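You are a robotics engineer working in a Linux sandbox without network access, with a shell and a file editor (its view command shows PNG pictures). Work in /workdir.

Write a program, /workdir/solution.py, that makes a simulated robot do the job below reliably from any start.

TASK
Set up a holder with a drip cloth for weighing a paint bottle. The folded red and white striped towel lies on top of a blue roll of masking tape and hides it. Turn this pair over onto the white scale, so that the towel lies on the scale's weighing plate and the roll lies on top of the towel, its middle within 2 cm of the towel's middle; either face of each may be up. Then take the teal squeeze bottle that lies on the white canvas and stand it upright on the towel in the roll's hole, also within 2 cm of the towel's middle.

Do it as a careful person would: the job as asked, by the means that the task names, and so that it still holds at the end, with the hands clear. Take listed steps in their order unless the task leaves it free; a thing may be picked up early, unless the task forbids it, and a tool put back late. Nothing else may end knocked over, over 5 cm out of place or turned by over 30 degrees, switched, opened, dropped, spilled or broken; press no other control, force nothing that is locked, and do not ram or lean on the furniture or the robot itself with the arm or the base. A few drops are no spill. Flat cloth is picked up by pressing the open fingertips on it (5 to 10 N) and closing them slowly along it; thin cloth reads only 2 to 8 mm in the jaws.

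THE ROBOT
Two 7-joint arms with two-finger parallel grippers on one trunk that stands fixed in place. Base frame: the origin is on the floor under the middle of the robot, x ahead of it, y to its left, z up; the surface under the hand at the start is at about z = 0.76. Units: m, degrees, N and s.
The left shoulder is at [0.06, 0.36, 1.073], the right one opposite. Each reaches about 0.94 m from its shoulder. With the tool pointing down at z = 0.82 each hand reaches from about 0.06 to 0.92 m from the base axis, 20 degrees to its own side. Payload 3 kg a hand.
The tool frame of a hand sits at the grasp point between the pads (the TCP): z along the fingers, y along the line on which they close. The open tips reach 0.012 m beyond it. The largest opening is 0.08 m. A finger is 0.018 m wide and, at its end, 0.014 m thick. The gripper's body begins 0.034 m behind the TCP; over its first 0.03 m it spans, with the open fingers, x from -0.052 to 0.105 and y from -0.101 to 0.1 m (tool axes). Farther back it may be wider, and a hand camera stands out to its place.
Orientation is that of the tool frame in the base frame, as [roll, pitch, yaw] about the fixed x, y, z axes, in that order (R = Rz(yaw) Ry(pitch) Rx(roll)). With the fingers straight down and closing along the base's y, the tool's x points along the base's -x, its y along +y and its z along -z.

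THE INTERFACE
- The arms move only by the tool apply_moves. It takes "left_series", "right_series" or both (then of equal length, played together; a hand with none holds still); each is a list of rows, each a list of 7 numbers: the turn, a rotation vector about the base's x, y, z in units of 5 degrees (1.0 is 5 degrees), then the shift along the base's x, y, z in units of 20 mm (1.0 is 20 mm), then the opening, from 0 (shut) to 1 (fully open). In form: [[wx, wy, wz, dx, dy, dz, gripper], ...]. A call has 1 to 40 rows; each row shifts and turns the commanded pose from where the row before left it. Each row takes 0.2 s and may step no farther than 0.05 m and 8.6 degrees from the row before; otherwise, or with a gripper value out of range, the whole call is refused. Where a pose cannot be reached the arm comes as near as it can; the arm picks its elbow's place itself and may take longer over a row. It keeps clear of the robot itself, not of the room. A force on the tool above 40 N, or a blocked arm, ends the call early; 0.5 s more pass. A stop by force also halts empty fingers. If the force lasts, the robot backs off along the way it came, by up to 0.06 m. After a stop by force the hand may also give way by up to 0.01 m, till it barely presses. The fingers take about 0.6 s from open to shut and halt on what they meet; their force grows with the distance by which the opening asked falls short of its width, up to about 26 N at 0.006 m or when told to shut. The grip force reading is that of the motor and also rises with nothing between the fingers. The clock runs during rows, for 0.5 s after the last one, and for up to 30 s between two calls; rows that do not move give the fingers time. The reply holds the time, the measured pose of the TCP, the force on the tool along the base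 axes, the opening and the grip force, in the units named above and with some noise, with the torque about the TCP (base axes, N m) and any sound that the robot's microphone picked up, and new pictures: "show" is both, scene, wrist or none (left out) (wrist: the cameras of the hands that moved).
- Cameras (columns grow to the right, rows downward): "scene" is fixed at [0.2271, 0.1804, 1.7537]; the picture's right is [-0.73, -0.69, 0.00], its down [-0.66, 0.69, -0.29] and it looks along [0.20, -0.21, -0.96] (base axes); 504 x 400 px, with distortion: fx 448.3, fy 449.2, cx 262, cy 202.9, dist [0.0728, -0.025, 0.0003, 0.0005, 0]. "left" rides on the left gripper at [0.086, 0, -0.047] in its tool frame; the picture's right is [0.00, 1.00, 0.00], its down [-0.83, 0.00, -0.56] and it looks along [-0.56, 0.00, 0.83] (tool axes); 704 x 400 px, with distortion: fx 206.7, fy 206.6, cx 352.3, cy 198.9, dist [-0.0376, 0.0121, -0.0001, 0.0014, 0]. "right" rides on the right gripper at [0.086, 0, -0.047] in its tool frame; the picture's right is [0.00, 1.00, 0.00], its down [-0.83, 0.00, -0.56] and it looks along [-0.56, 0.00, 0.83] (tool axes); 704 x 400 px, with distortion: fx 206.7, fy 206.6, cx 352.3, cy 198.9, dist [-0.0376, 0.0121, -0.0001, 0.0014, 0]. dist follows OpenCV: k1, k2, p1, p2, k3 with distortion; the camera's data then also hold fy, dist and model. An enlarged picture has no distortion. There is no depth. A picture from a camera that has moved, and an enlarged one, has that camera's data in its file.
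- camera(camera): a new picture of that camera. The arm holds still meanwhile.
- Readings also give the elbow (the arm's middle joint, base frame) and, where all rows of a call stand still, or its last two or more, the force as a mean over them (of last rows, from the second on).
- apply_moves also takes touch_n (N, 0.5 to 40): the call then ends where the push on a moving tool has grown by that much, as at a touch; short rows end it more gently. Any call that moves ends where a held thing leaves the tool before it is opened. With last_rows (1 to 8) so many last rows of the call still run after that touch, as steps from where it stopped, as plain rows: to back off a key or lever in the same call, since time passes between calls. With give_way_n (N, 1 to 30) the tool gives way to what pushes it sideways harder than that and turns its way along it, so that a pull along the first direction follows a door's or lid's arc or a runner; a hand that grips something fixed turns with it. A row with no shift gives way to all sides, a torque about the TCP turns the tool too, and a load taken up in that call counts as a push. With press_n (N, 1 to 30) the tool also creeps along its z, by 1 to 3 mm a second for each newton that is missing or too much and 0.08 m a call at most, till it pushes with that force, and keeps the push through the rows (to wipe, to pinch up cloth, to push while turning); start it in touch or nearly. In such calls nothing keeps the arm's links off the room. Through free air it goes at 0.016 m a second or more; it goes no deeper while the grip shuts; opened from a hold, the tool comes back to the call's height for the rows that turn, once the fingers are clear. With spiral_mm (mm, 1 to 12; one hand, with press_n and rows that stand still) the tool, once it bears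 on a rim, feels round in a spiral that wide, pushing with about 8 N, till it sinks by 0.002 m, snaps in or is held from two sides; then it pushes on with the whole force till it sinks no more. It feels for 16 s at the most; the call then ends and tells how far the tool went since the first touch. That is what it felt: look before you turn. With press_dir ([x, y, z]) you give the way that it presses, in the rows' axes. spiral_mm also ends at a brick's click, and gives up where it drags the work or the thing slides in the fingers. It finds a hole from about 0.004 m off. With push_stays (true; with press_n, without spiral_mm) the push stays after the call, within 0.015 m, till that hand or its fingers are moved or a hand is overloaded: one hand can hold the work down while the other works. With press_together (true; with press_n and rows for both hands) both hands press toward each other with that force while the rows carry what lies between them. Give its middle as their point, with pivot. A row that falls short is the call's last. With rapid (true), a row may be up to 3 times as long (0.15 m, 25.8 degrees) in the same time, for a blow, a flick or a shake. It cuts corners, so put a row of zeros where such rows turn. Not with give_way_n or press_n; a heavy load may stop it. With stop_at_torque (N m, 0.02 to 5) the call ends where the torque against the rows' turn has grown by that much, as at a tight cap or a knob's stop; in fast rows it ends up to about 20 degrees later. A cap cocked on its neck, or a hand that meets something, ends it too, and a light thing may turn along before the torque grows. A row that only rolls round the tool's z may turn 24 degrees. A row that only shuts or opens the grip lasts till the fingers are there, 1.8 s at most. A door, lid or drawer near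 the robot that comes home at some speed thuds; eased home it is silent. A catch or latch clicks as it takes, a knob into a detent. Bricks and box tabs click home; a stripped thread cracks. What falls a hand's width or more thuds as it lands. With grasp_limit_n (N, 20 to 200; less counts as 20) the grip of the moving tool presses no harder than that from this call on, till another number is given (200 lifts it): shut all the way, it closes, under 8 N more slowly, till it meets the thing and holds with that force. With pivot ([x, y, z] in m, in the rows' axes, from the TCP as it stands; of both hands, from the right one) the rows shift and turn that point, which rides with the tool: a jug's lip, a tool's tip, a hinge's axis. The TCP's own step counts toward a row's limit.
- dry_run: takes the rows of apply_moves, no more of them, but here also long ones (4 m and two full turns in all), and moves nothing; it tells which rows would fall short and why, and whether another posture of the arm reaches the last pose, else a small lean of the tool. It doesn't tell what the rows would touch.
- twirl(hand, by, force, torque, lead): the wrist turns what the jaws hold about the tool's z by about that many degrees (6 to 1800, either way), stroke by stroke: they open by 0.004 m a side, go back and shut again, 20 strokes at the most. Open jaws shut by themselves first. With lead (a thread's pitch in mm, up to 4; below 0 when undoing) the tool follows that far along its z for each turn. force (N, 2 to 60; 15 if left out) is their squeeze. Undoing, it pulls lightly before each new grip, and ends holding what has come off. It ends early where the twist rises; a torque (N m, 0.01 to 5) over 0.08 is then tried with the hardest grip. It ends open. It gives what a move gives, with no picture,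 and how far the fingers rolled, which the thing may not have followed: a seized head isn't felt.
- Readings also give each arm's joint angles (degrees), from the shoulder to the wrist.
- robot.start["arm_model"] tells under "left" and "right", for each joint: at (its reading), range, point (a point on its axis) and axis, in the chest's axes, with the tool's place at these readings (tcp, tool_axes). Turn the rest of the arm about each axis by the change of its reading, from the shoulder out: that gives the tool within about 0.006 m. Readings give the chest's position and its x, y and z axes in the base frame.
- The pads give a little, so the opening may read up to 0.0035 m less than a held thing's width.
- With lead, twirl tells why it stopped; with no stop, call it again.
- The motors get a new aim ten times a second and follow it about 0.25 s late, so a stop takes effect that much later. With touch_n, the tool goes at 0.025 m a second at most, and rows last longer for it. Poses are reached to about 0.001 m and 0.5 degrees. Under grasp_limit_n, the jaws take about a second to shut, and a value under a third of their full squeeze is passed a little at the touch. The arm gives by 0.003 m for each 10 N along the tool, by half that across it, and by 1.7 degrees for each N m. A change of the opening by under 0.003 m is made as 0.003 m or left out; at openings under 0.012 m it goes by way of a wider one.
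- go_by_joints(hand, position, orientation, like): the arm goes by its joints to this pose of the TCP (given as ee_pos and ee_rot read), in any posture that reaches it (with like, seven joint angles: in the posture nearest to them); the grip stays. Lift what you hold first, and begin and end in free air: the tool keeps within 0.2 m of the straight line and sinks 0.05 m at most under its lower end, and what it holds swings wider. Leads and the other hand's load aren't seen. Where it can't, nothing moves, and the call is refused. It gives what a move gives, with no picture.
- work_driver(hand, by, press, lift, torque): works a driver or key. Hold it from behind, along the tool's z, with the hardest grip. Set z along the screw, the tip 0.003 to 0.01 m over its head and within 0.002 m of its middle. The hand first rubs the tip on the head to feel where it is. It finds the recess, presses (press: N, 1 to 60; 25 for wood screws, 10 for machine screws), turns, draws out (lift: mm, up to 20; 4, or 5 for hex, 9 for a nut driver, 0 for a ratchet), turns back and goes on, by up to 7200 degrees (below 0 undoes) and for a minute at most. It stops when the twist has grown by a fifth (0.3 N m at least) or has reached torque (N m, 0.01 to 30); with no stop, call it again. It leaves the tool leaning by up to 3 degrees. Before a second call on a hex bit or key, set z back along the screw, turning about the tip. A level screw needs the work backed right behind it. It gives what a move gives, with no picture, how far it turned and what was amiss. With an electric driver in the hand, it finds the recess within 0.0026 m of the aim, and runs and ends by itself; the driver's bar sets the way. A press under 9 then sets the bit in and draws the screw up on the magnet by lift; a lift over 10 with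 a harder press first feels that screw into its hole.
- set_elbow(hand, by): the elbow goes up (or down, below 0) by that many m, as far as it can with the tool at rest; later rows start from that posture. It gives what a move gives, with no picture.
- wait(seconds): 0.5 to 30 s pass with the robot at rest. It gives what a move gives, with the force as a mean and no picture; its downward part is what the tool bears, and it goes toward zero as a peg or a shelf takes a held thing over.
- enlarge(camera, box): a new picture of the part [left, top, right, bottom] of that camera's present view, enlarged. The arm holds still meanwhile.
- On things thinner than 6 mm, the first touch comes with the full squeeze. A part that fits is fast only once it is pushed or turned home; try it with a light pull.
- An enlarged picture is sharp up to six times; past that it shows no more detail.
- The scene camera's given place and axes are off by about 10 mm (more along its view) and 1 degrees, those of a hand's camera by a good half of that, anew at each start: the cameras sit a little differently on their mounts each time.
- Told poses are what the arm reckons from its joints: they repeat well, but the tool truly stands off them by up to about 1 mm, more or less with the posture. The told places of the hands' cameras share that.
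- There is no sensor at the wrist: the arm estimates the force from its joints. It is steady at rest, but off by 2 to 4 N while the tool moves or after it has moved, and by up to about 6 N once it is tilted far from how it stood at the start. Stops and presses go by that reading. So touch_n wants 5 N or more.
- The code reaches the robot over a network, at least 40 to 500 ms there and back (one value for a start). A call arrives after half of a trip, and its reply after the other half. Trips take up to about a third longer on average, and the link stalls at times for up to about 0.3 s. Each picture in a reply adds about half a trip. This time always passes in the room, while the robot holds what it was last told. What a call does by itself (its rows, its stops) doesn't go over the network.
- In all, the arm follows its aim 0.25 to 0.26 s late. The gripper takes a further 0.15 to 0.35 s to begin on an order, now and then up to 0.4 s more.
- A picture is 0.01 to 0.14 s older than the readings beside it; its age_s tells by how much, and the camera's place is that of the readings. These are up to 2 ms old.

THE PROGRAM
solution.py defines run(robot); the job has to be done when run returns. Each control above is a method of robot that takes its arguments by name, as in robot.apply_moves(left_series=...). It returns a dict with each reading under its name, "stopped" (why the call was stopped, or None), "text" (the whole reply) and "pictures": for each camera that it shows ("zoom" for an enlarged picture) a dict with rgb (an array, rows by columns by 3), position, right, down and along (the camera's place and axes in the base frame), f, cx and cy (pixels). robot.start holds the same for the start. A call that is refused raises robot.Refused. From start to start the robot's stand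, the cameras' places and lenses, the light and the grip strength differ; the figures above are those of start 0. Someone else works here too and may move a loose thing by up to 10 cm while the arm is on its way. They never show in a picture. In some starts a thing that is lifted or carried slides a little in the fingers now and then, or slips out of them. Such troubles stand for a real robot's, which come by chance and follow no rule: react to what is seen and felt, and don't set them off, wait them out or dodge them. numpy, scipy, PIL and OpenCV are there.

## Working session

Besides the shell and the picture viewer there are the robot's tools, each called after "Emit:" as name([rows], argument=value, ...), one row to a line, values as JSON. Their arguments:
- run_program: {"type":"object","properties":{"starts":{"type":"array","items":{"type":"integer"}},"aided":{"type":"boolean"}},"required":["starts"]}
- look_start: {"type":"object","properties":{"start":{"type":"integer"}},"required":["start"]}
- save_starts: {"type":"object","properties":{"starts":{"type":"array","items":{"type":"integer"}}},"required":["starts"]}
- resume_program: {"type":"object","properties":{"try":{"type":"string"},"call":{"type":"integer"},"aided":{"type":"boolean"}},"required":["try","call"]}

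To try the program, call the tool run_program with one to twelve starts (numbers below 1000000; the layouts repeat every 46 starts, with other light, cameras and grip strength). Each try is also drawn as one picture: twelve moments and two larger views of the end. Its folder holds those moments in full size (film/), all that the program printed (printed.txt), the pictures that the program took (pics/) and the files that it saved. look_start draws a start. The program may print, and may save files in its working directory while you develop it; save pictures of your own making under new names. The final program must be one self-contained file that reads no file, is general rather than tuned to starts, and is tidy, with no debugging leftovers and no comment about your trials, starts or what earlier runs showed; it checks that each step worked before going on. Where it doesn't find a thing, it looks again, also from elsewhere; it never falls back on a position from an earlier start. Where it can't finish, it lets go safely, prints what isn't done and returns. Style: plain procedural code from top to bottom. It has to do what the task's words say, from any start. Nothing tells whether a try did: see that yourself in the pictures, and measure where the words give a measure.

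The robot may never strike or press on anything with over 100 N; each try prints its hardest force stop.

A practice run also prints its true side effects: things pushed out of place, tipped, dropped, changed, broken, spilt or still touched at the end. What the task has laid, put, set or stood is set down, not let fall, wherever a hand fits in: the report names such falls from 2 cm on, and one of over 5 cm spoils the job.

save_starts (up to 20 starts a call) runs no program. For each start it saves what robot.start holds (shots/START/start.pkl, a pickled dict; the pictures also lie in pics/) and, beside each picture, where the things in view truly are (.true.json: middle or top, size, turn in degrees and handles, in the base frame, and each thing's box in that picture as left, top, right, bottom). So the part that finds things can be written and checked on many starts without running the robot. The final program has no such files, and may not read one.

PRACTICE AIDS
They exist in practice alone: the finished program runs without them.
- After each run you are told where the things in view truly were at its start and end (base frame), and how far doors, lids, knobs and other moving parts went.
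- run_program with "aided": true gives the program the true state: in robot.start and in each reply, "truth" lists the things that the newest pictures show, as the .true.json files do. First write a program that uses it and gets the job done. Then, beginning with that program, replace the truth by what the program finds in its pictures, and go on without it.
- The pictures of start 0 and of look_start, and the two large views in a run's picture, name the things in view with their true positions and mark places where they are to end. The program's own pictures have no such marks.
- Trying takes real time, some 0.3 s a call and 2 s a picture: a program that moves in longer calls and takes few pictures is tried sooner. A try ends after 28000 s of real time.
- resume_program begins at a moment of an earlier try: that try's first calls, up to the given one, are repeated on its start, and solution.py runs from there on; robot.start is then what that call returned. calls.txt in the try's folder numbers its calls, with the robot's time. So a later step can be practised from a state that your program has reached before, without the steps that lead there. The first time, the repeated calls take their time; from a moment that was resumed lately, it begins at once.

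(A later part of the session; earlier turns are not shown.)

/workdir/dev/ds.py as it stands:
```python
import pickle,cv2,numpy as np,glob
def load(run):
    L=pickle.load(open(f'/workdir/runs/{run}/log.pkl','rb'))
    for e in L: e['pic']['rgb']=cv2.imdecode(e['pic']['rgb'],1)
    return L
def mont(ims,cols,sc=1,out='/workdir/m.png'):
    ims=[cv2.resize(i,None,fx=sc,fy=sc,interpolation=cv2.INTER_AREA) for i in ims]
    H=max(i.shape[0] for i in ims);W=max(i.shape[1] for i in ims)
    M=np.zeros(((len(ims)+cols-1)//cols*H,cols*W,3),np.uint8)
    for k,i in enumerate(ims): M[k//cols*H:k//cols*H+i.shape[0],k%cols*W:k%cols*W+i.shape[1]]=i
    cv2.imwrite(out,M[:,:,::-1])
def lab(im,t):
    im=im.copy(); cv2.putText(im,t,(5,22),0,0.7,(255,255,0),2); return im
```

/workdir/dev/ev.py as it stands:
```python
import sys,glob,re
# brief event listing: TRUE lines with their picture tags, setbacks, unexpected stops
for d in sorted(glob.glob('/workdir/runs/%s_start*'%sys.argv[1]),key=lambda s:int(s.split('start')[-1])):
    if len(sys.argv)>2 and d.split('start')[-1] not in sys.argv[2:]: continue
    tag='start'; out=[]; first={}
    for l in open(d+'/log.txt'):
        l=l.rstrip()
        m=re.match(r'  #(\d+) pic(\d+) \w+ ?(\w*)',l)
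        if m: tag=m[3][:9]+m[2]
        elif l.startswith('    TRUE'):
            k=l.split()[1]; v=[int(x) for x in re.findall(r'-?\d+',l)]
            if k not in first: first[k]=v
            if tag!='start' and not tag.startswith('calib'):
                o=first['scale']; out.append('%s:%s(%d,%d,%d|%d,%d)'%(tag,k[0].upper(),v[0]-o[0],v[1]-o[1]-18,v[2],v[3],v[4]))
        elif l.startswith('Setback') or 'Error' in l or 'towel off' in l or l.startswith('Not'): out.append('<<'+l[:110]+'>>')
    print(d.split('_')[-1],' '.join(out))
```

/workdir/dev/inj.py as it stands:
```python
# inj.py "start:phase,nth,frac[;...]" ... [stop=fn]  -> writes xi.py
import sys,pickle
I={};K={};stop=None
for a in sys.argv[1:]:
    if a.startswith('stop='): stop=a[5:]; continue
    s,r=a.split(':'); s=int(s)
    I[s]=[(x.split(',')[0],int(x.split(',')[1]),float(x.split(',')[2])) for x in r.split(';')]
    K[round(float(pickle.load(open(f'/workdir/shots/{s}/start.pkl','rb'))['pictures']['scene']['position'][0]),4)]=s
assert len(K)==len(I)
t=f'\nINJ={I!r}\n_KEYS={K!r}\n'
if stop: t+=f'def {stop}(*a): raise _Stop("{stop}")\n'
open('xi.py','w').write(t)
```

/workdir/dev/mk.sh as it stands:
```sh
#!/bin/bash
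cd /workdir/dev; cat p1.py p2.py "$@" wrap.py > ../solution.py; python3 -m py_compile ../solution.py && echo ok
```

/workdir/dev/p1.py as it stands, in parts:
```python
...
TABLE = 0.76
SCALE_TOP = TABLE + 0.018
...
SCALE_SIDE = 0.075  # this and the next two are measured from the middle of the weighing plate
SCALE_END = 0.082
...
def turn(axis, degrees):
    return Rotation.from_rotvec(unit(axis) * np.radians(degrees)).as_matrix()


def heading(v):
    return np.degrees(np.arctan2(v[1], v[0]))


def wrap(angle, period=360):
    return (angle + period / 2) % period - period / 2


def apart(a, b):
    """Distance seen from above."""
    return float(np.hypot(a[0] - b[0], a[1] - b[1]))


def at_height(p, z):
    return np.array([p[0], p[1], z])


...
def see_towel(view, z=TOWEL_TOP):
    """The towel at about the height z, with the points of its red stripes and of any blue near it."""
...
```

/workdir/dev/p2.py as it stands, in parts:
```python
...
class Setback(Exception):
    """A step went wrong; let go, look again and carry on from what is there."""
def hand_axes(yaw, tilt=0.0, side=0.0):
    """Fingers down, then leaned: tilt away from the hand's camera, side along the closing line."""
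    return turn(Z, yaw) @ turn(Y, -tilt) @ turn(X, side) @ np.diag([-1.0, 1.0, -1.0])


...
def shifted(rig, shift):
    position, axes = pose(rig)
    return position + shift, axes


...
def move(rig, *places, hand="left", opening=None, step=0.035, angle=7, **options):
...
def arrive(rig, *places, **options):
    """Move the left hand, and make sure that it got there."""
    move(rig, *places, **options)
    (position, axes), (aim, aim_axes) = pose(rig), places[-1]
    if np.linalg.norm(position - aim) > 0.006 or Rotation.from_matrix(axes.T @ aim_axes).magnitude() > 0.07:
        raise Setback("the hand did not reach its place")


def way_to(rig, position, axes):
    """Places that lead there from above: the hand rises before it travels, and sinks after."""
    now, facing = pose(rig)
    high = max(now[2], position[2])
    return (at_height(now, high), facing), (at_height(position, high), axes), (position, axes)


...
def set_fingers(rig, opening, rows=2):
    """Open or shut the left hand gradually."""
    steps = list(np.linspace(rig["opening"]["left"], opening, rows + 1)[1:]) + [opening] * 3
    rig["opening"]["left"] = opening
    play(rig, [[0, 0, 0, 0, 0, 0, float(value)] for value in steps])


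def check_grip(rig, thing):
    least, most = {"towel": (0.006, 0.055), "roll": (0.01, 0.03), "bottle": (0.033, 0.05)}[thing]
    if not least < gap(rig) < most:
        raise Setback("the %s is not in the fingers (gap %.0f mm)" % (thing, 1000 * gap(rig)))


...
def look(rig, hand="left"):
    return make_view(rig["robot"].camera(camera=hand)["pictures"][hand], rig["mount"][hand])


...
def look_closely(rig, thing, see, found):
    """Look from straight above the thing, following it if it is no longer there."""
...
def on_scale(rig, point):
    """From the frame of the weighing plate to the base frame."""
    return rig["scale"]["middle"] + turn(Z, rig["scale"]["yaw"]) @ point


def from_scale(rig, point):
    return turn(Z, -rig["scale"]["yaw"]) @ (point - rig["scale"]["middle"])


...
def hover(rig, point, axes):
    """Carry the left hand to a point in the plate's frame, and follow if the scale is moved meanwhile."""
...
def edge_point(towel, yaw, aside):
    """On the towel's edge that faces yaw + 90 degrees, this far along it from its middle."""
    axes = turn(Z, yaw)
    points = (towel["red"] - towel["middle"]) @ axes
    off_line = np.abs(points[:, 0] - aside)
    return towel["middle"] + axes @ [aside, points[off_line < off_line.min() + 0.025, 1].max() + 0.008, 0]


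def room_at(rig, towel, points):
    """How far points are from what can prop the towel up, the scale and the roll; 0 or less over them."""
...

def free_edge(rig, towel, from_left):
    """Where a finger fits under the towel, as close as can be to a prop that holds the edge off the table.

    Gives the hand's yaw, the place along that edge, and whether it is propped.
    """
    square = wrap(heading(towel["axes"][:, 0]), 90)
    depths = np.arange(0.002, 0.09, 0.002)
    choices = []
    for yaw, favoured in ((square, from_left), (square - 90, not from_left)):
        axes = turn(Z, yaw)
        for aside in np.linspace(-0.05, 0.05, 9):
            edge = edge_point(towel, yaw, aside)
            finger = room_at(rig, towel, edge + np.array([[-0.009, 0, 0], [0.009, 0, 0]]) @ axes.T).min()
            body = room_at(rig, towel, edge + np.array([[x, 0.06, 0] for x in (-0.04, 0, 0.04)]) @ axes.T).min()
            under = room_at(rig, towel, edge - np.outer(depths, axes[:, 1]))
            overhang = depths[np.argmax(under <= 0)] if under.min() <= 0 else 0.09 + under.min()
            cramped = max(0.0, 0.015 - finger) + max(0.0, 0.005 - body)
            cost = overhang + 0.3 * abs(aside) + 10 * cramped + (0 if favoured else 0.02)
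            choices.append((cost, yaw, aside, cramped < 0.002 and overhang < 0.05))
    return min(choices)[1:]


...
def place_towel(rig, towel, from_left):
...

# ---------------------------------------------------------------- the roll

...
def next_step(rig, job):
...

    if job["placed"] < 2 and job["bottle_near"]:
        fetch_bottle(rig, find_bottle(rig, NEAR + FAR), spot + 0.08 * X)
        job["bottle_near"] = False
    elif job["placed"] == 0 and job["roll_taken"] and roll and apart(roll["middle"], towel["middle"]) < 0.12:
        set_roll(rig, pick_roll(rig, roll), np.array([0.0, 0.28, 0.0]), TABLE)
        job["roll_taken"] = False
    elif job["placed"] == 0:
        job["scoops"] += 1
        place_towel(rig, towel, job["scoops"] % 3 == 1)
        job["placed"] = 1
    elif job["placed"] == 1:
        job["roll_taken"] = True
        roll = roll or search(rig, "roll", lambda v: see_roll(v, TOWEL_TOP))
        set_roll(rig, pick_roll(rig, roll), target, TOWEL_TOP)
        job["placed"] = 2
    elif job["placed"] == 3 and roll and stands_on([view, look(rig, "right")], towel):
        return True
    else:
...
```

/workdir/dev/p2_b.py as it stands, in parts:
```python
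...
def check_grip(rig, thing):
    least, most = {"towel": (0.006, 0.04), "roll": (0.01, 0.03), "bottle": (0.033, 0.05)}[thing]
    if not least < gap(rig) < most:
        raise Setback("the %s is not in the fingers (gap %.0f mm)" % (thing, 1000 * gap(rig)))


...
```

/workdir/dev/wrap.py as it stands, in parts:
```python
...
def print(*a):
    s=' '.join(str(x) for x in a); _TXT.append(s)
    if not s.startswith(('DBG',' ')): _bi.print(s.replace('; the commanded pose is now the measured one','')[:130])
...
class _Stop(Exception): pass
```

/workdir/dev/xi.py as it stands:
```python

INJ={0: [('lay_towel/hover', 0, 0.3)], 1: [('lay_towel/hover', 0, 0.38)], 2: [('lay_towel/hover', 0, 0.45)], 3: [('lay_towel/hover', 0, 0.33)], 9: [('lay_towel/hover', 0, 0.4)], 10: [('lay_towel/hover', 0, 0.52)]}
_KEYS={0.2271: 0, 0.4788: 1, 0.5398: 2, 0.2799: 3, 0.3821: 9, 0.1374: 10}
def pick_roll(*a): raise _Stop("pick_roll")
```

```bash
cd /workdir/dev; python3 ev.py 037 | sed 's/; the commanded[^>]*//g' | cut -c1-700; grep "DBG width" ../runs/037*/log.txt | cut -c9-70; python3 - <<'E'
from ds import *
ims=[]
for s in (0,1,2,3,9,10):
    L=load('037_start%d'%s)
    ims+=[lab(e['pic']['rgb'][20:320,190:520],'%d:%d'%(s,k)) for k,e in enumerate(L) if k>5 and (e['tag'].startswith('look_closely') or e['tag']=='unroll_towel')][:4]
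mont(ims,6,0.75)
E
```

```text
start0 <<Setback: INJECTED>> inspect_s6:T(-12,173,789|-92,6) <<Setback: the towel is not in the fingers (gap 0 mm)>> inspect_s8:T(-12,145,785|-91,51) inspect_s8:R(-15,268,772|-91,0) <<Setback: the towel is not in the fingers (gap 0 mm)>> inspect_s11:T(-25,147,784|-89,48) <<Setback: the towel is not in the fingers (gap 0 mm)>> inspect_s14:T(-41,147,781|-87,45) inspect_s14:R(-16,272,772|-92,0) <<Setback: the towel is not in the fingers (gap 0 mm)>> inspect_s17:T(-69,162,742|-91,23) inspect_s17:R(-21,295,772|-103,0) <<Setback: the towel is not in the fingers (gap 0 mm)>> inspect_s20:T(-29,137,8|-14,180) <<Setback: the towel is not to be seen>> <<Setback: the towel is not to be seen>> <<Setback:
start1 <<Setback: INJECTED>> inspect_s6:T(-13,145,790|-90,22) <<Setback: the towel is not in the fingers (gap 0 mm)>> inspect_s8:T(-12,143,787|-90,52) <<Setback: the towel is not in the fingers (gap 0 mm)>> inspect_s10:T(-11,148,784|-88,41) inspect_s10:R(-15,269,772|-91,0) <<Setback: the towel is not in the fingers (gap 0 mm)>> inspect_s13:T(-39,153,782|-98,36) inspect_s13:R(-17,276,772|-94,0) <<Setback: the towel is not in the fingers (gap 0 mm)>> inspect_s16:T(-53,159,750|-90,0) inspect_s16:R(-18,293,772|-100,0) <<Setback: the towel is not in the fingers (gap 0 mm)>> inspect_s19:T(-60,160,749|-91,0) <<Setback: the towel is not in the fingers (gap 0 mm)>> inspect_s22:T(-68,158,749|-89,0) <<
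start2 <<Setback: INJECTED>> inspect_s6:T(-14,68,786|-91,20) <<Setback: the towel is not in the fingers (gap 0 mm)>> inspect_s8:T(-14,64,789|-90,11) <<Setback: the towel is not in the fingers (gap 0 mm)>> inspect_s10:T(-13,56,790|-90,1) <<Setback: stopped in row 8 (left hand): the force on the tool changed by as much as was asked>> <<Setback: stopped in row 7 (left hand): the force on the tool changed by as much as was asked>> <<Setback: stopped in row 8 (left hand): the force on the tool changed by as much as was asked>> <<Setback: stopped in row 8 (left hand): the force on the tool changed by as much as was asked>> <<Setback: stopped in row 8 (left hand): the force on the tool changed by a
start3 <<Setback: INJECTED>> inspect_s6:T(-11,172,783|-90,27) lay_towel9:T(-27,-67,865|61,70) inspect_s10:T(15,-4,786|4,0)
start9 <<Setback: stopped in row 9 (left hand): the held thing left the tool>> inspect_s6:T(-15,253,789|-89,1) <<Setback: INJECTED>> inspect_s9:T(-3,113,779|-68,18) lay_towel12:T(20,-70,864|-61,70) inspect_s13:T(-15,-3,786|-6,0)
start10 <<Setback: INJECTED>> inspect_s6:T(-12,108,778|-94,20) inspect_s6:R(-14,249,772|-90,0) <<Setback: the towel is not in the fingers (gap 0 mm)>> inspect_s9:T(-53,111,765|-87,18) <<Setback: the towel is not in the fingers (gap 0 mm)>> inspect_s12:T(-62,109,751|-88,21) <<Setback: the towel is not in the fingers (gap 0 mm)>> inspect_s15:T(-63,97,752|-86,28) <<Setback: stopped in row 20 (left hand): the force on the tool changed by as much as was asked>> inspect_s17:T(51,274,8|-178,180) <<Setback: the towel is not to be seen>> <<Setback: the towel is not to be seen>> <<Setback: the towel is not to be seen>> <<Setback: the towel is not to be seen>> <<Setback: the towel is not to be seen>> <
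037_start0/log.txt:DBG width 0.14276992387379528 0.00082434874
037_start0/log.txt:DBG width 0.08400000000000007 0.02755321533
037_start0/log.txt:DBG width 0.11200000000000011 0.02011346364
037_start0/log.txt:DBG width 0.11200000000000011 0.02112034264
037_start0/log.txt:DBG width 0.11281624194278592 0.02058339844
037_start0/log.txt:DBG width 0.10000000000000009 0.02456303572
037_start1/log.txt:DBG width 0.1427757178812839 0.000634882275
037_start1/log.txt:DBG width 0.07200000000000008 0.02941092520
037_start1/log.txt:DBG width 0.07562628226281395 0.02791698976
037_start1/log.txt:DBG width 0.10357679624844258 0.01840047963
037_start1/log.txt:DBG width 0.111736067181639 0.0191595410756
037_start1/log.txt:DBG width 0.11600000000000016 0.01991271895
037_start1/log.txt:DBG width 0.1160000000000001 0.019428555398
037_start1/log.txt:DBG width 0.11600000000000016 0.01984964577
037_start1/log.txt:DBG width 0.11627189232253277 0.02006467838
037_start1/log.txt:DBG width 0.1150792877802711 0.020182036566
037_start10/log.txt:DBG width 0.1425253346767093 0.00077813178
037_start10/log.txt:DBG width 0.13646536148452934 0.0071630538
037_start10/log.txt:DBG width 0.1293560877199835 0.01613877721
037_start10/log.txt:DBG width 0.1094998400385353 0.01997736237
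037_start10/log.txt:DBG width 0.10917729403082985 0.0213080944
037_start2/log.txt:DBG width 0.14250227500674226 0.00077627212
037_start2/log.txt:DBG width 0.07600000000000007 0.02917825671
037_start2/log.txt:DBG width 0.08000000000000008 0.02254343106
037_start2/log.txt:DBG width 0.08800000000000009 0.02471102815
037_start2/log.txt:DBG width 0.08800000000000009 0.02402664826
037_start2/log.txt:DBG width 0.08800000000000009 0.02243545523
037_start2/log.txt:DBG width 0.08800000000000008 0.02128042627
037_start2/log.txt:DBG width 0.08800000000000009 0.02461522258
037_start2/log.txt:DBG width 0.08800000000000009 0.02279875915
037_start2/log.txt:DBG width 0.08800000000000009 0.02176114221
037_start2/log.txt:DBG width 0.08800000000000008 0.02152375043
037_start2/log.txt:DBG width 0.08800000000000009 0.02431478298
037_start3/log.txt:DBG width 0.14219833468467666 0.00089330812
037_start3/log.txt:DBG width 0.1305019883856879 0.007367043553
037_start9/log.txt:DBG width 0.14140929973847727 0.00083618873
037_start9/log.txt:DBG width 0.1384947912436639 0.007030161814
037_start9/log.txt:DBG width 0.1324233038872732 0.006880530434
```

View /workdir/m.png

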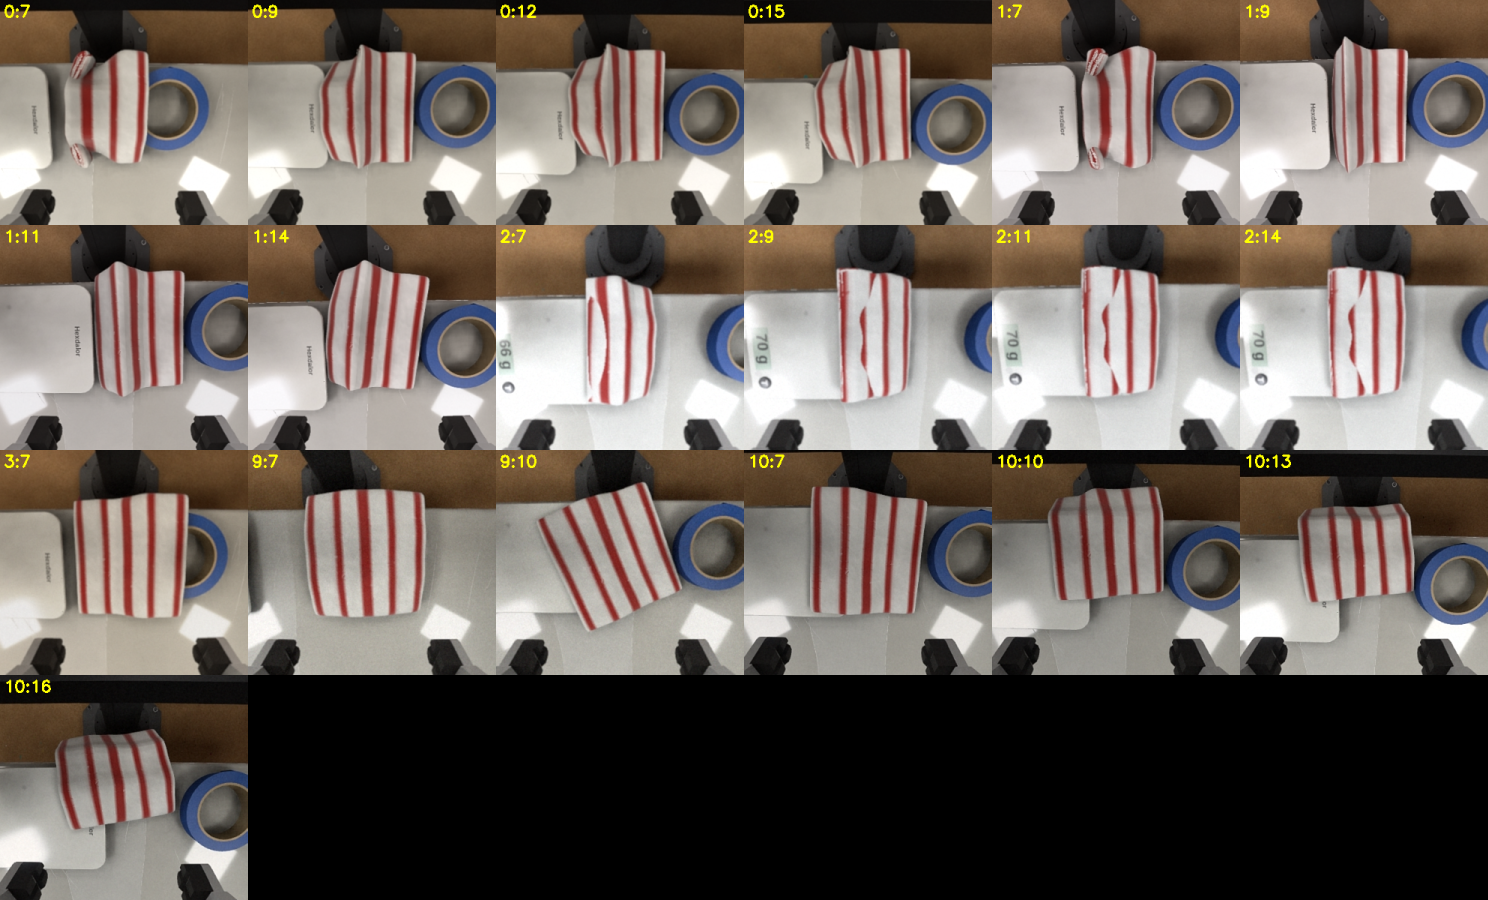

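```bash
cd /workdir; ls runs/037_start0 runs/0{01,02,03}*  | head -30; grep -l press_n dev/*.py runs/*/* 2>/dev/null | head -20; for f in $(grep -l press_n dev/x*.py dev/e*.py dev/t*.py 2>/dev/null); do echo "== $f"; grep -n -B8 -A6 press_n $f | cut -c1-190 | head -50; done
```

```text
runs/003_start4:
calls.txt
film
film.png
pics
printed.txt
solution.py

runs/037_start0:
calls.txt
film
film.png
log.pkl
log.txt
pics
printed.txt
solution.py
dev/x3.py
dev/x5.py
runs/004_start4/solution.py
runs/005_start13/solution.py
runs/006_start4/solution.py
runs/019_start11/solution.py
runs/020_start11/solution.py
runs/022_start2/solution.py
== dev/x3.py
8-    t=tru(rig); c=np.array(t['centre']); yaw=wrap(t['yaw'],90)+yq; out=turn(Z,yaw)@Y
9-    print(' TRIAL',name,s,w,inset,press,t['centre'],t['tilt'])
10-    sr=np.radians(s); axes=hand_axes(yaw,0,-s)
11-    tip_y=w/2*np.cos(sr)-0.012*np.sin(sr)
12-    low=max((w/2+0.014)*np.sin(sr)+0.012*np.cos(sr), TOWEL_THICK-w/2*np.sin(sr)+0.012*np.cos(sr))
13-    g=at_height(c+(0.082-inset-tip_y)*out,TABLE+low); Q=g+0.01*Z-0.08*Y
14-    move(rig,(g+0.06*Z,axes),(g+0.004*Z,axes),opening=w/0.08,step=0.02)
15-    op=w/0.08
16:    play(rig,'left',[[0,0,0,0,0,0,op]]*3,press_n=press,press_dir=[0,0,-1])
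17-    d=-out*fix*w/2/nrows/0.02
18-    for part in np.array_split(np.linspace(op,0.1,nrows+1)[1:],3):
19:        play(rig,'left',[[0,0,0,*map(float,d),float(v)] for v in part],press_n=press,press_dir=[0,0,-1]); zoom(rig,Q)
20-    rig['opening']['left']=0
21-    play(rig,'left',[[0,0,0,0,0,0,0]]*2)
22-    p,a=pose(rig)
23-    play(rig,'left',rows_through(rig,'left',[(p+0.035*Z,hand_axes(yaw,0,-30))],0.01,7)); zoom(rig,Q+0.02*Z); tru(rig)
24-    print(' RESULT',name,'gap',gap(rig))
25-    play(rig,'left',rows_through(rig,'left',[(p+0.02*Z+0.01*out,a)],0.01,7))
== dev/x5.py
1-
2-def drag(rig,at,shift,press):
3-    axes=hand_axes(-90)
4-    move(rig,(at_height(at,0.87),axes),(at_height(at,0.812),axes),opening=0.7)
5-    still=[0,0,0,0,0,0,0.7]
6:    play(rig,'left',[still]*4,press_n=press)
7:    play(rig,'left',rows_between(pose(rig),shifted(rig,shift),0.7,0.004,7),press_n=press)
8-    move(rig,shifted(rig,0.06*Z)); tru(rig,cam='left'); tru(rig)
9-def scoop(rig,edge,yaw,s=50,low=0.763):
10-    sr=np.radians(s); outward, axes = turn(Z, yaw) @ Y, hand_axes(yaw, 0, -s)
11-    grasp=at_height(edge,low+0.054*np.sin(sr)+0.012*np.cos(sr))-0.03*outward
12-    arrive(rig,(grasp+0.04*outward+0.08*Z,axes),opening=1); arrive(rig,(grasp+0.04*outward,axes)); look(rig); arrive(rig,(grasp,axes),step=0.01); look(rig)
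13-    set_fingers(rig,0,rows=5); look(rig)ls: cannot access 'runs/001*': No such file or directory
ls: cannot access 'runs/002*': No such file or directory
```

```bash
cd /workdir; tail -12 dev/x5.py | cut -c1-200; grep -v "pic" runs/022_start2/log.txt | cut -c1-130 | head -30; for r in 019_start11 020_start11; do grep -h "TRIAL\|RESULT" runs/$r/log.txt | cut -c1-100; done
```

```text
    arrive(rig,(grasp+0.04*outward+0.08*Z,axes),opening=1); arrive(rig,(grasp+0.04*outward,axes)); look(rig); arrive(rig,(grasp,axes),step=0.01); look(rig)
    set_fingers(rig,0,rows=5); look(rig)
    move(rig, (at_height(grasp - 0.01 * outward, TABLE + 0.11), axes),(at_height(grasp - 0.03 * outward, TABLE + 0.185), axes), step=0.015); look(rig,'right')
def run(robot):
    rig=mkrig(robot,1)
    c=np.array(tru(rig)['centre']); P=np.array(tru(rig,'white paint scale pan')['top'])
    drag(rig,c-0.055*Y,at_height(P-c,0),6)
    c=np.array(tru(rig)['centre']); P=np.array(tru(rig,'white paint scale pan')['top'])
    drag(rig,c,at_height(P-c,0)+0.027*Y,6)
    c=np.array(tru(rig)['centre'])
    scoop(rig,c+0.079*Y,0,45,0.762)
    lay_towel(rig,{'middle':P,'yaw':0}); look_down(rig,P+0.3*Z)
    TRUE towel [457   7 777 -91  20]
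    TRUE bottle [874  92 870 -91  90]
    TRUE scale [ 465 -120  769    0    0]
    TRUE roll [450 148 772 -90   0]
  #3 t64 l drag [457 -48 811] F [1 1 1] gap 56.0/0 
  #4 t65 l drag [457 -47 807] F [0 1 4] gap 56.0/0 
  #5 t72 l drag [ 466 -157  790] F [1 4 4] gap 56.0/0 
  #6 t73 l drag [ 465 -157  849] F [-2  1  1] gap 56.0/0 
    TRUE towel [460 -20 780 -91  15]
  #11 t78 l drag [460 -19 812] F [0 2 1] gap 56.0/0 
  #12 t80 l drag [460 -21 808] F [-1  0  5] gap 56.0/0 
  #13 t84 l drag [466 -74 807] F [0 4 6] gap 55.9/0 
  #14 t86 l drag [465 -75 865] F [0 2 2] gap 56.0/0 
    TRUE towel [462 -42 776 -90   0]
  #18 t92 l scoop [462  47 890] F [ 2  1 -1] gap 80.0/0 
  #19 t93 l scoop [462  47 817] F [ 1  0 32] gap 77.1/0 
   ~~~~~~^^^^^^^^^^^^^^^^^^^^^^^^^^^^^^^
  File "solution.py", line 363, in arrive
    raise Setback("the hand did not reach its place")
<run_path>.Setback: the hand did not reach its place

Traceback (most recent call last):
  File "solution.py", line 786, in run
    try: _run(_Spy(robot))
         ~~~~^^^^^^^^^^^^^
  File "solution.py", line 745, in run
    scoop(rig,c+0.079*Y,0,45,0.762)
    ~~~~~^^^^^^^^^^^^^^^^^^^^^^^^^^
  File "solution.py", line 735, in scoop
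    arrive(rig,(grasp+0.04*outward+0.08*Z,axes),opening=1); arrive(rig,(grasp+0.04*outward,axes)); look(rig); arrive(rig,(grasp,ax
```

```bash
cd /workdir/dev; cp p2.py p2_c.py; python3 - <<'E'
def rep(s,a,b):
    assert s.count(a)==1,(s.count(a),a)
    return s.replace(a,b)
s=open('p2.py').read()
a=s.index('def free_edge'); b=s.index('# ---------------------------------------------------------------- the roll')
s=s[:a]+'''def free_edge(rig, towel, far_side):
    """Where a finger fits under the towel, as close as can be to a prop that holds the edge off the table.

    Gives the hand's yaw, the place along that edge, and whether it is propped.
    """
    square = wrap(heading(towel["axes"][:, 0]), 90)
    depths = np.arange(0.002, 0.09, 0.002)
    choices = []
    for yaw, favoured in ((square, not far_side), (square - 90, far_side)):
        axes = turn(Z, yaw)
        for aside in np.linspace(-0.06, 0.06, 13):
            edge = edge_point(towel, yaw, aside)
            finger = room_at(rig, towel, edge + np.array([[-0.009, 0, 0], [0.009, 0, 0]]) @ axes.T).min()
            body = room_at(rig, towel, edge + np.array([[x, 0.06, 0] for x in (-0.04, 0, 0.04)]) @ axes.T).min()
            under = room_at(rig, towel, edge - np.outer(depths, axes[:, 1]))
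            overhang = depths[np.argmax(under <= 0)] if under.min() <= 0 else 0.09 + under.min()
            cramped = max(0.0, 0.015 - finger) + max(0.0, 0.005 - body)
            cost = overhang + 0.3 * abs(aside) + 10 * cramped + (0 if favoured else 0.02)
            choices.append((cost, yaw, aside, cramped < 0.002 and overhang < 0.06))
    return min(choices)[1:]


def nudge_towel(rig, towel):
    """Push the towel away from the robot with shut fingers, until its far edge juts out beyond the scale's side."""
    yaw = wrap(rig["scale"]["yaw"], 180) - 90
    way, axes = turn(Z, yaw) @ Y, hand_axes(yaw)
    overhang = (edge_point(towel, yaw, 0) - rig["scale"]["middle"]) @ way - SCALE_SIDE
    level = SCALE_TOP if -0.135 < from_scale(rig, towel["middle"])[1] < SCALE_END + 0.017 else TABLE + 0.005
    touch = at_height(edge_point(towel, yaw + 180, 0), level + 0.0145) - 0.012 * way
    arrive(rig, *way_to(rig, touch - 0.015 * way + 0.05 * Z, axes), opening=0.0)
    arrive(rig, (touch - 0.015 * way, axes), (touch + max(0.015, 0.024 - overhang) * way, axes), step=0.005, touch_n=10)
    move(rig, shifted(rig, -0.01 * way), shifted(rig, 0.08 * Z))


def scoop_towel(rig, towel, far_side):
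    """Slide one finger under a free edge and shut the other on top; gives the grip's place along the edge."""
    towel = look_closely(rig, "towel", see_towel, towel)
    for _ in range(3):
        yaw, aside, propped = free_edge(rig, towel, far_side)
        print("DBG edge", yaw, aside, propped, edge_point(towel, yaw, aside), towel["middle"], towel["miss"])
        if not propped and from_scale(rig, towel["middle"])[0] < 0.03:
            nudge_towel(rig, towel)
            towel = look_closely(rig, "towel", see_towel, towel)
            yaw, aside, propped = free_edge(rig, towel, far_side)
            print("DBG edge", yaw, aside, propped, edge_point(towel, yaw, aside), towel["middle"], towel["miss"])
        outward, axes = turn(Z, yaw) @ Y, hand_axes(yaw, 0, -47)
        grasp = at_height(edge_point(towel, yaw, aside), TABLE + 0.05) - 0.03 * outward
        arrive(rig, *way_to(rig, grasp + 0.035 * outward + 0.08 * Z, axes))
        seen = see_towel(look(rig))
        print("DBG via", seen and (seen["middle"] - towel["middle"], seen["miss"]))
        if seen and apart(seen["middle"], towel["middle"]) < 0.015 + 2 * towel["miss"]:
            break
        towel = look_closely(rig, "towel", see_towel, seen or towel)
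    else:
        raise Setback("the towel does not stay in sight")
    arrive(rig, (grasp + 0.035 * outward, axes), (grasp, axes), step=0.01, touch_n=12)
    set_fingers(rig, 0, rows=4)
    check_grip(rig, "towel")
    move(rig, (at_height(grasp - 0.01 * outward, TABLE + 0.11), axes),
         (at_height(grasp - 0.03 * outward, TABLE + 0.185), axes), step=0.015)
    check_grip(rig, "towel")
    return aside


def lay_towel(rig, aside):
    """Carry the towel over edge first, touch its hanging end down on the plate, and draw the held edge back and down."""
    def place(along, z, side):
        return on_scale(rig, [along, -aside, z]), hand_axes(rig["scale"]["yaw"] - 90, 0, -side)

    hover(rig, [-0.015, -aside, 0.167], hand_axes(rig["scale"]["yaw"] - 90, 0, -50))
    check_grip(rig, "towel")
    move(rig, place(-0.028, 0.162, 50), place(-0.03, 0.146, 50), place(0, 0.136, 50), place(0.028, 0.115, 50),
         place(0.051, 0.082, 45), place(0.062, 0.046, 40), step=0.008)
    check_grip(rig, "towel")
    set_fingers(rig, 0.5, rows=1)
    move(rig, place(0.089, 0.042, 32), step=0.005, angle=2)
    move(rig, place(0.118, 0.125, 0))


'''+s[b:]
s=rep(s,'place_towel(rig, towel, job["scoops"] % 3 == 1)','lay_towel(rig, scoop_towel(rig, towel, job["scoops"] % 3 != 0))')
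s=rep(s,'"towel": (0.006, 0.055)','"towel": (0.006, 0.04)')
s=rep(s,'''        job["scoops"] += 1
''','''        job["scoops"] += 1
        if job["scoops"] > 3: raise _Stop("scoops")  # DBG
''')
open('p2.py','w').write(s)
E
python3 inj.py "0:lay_towel/hover,0,0.3" "1:lay_towel/hover,0,0.42" "2:lay_towel/hover,0,0.54" "3:lay_towel/hover,0,0.66" "9:lay_towel/hover,0,0.85" "10:x,0,0.5" stop=pick_roll; ./mk.sh xi.py
```

```text
ok
```

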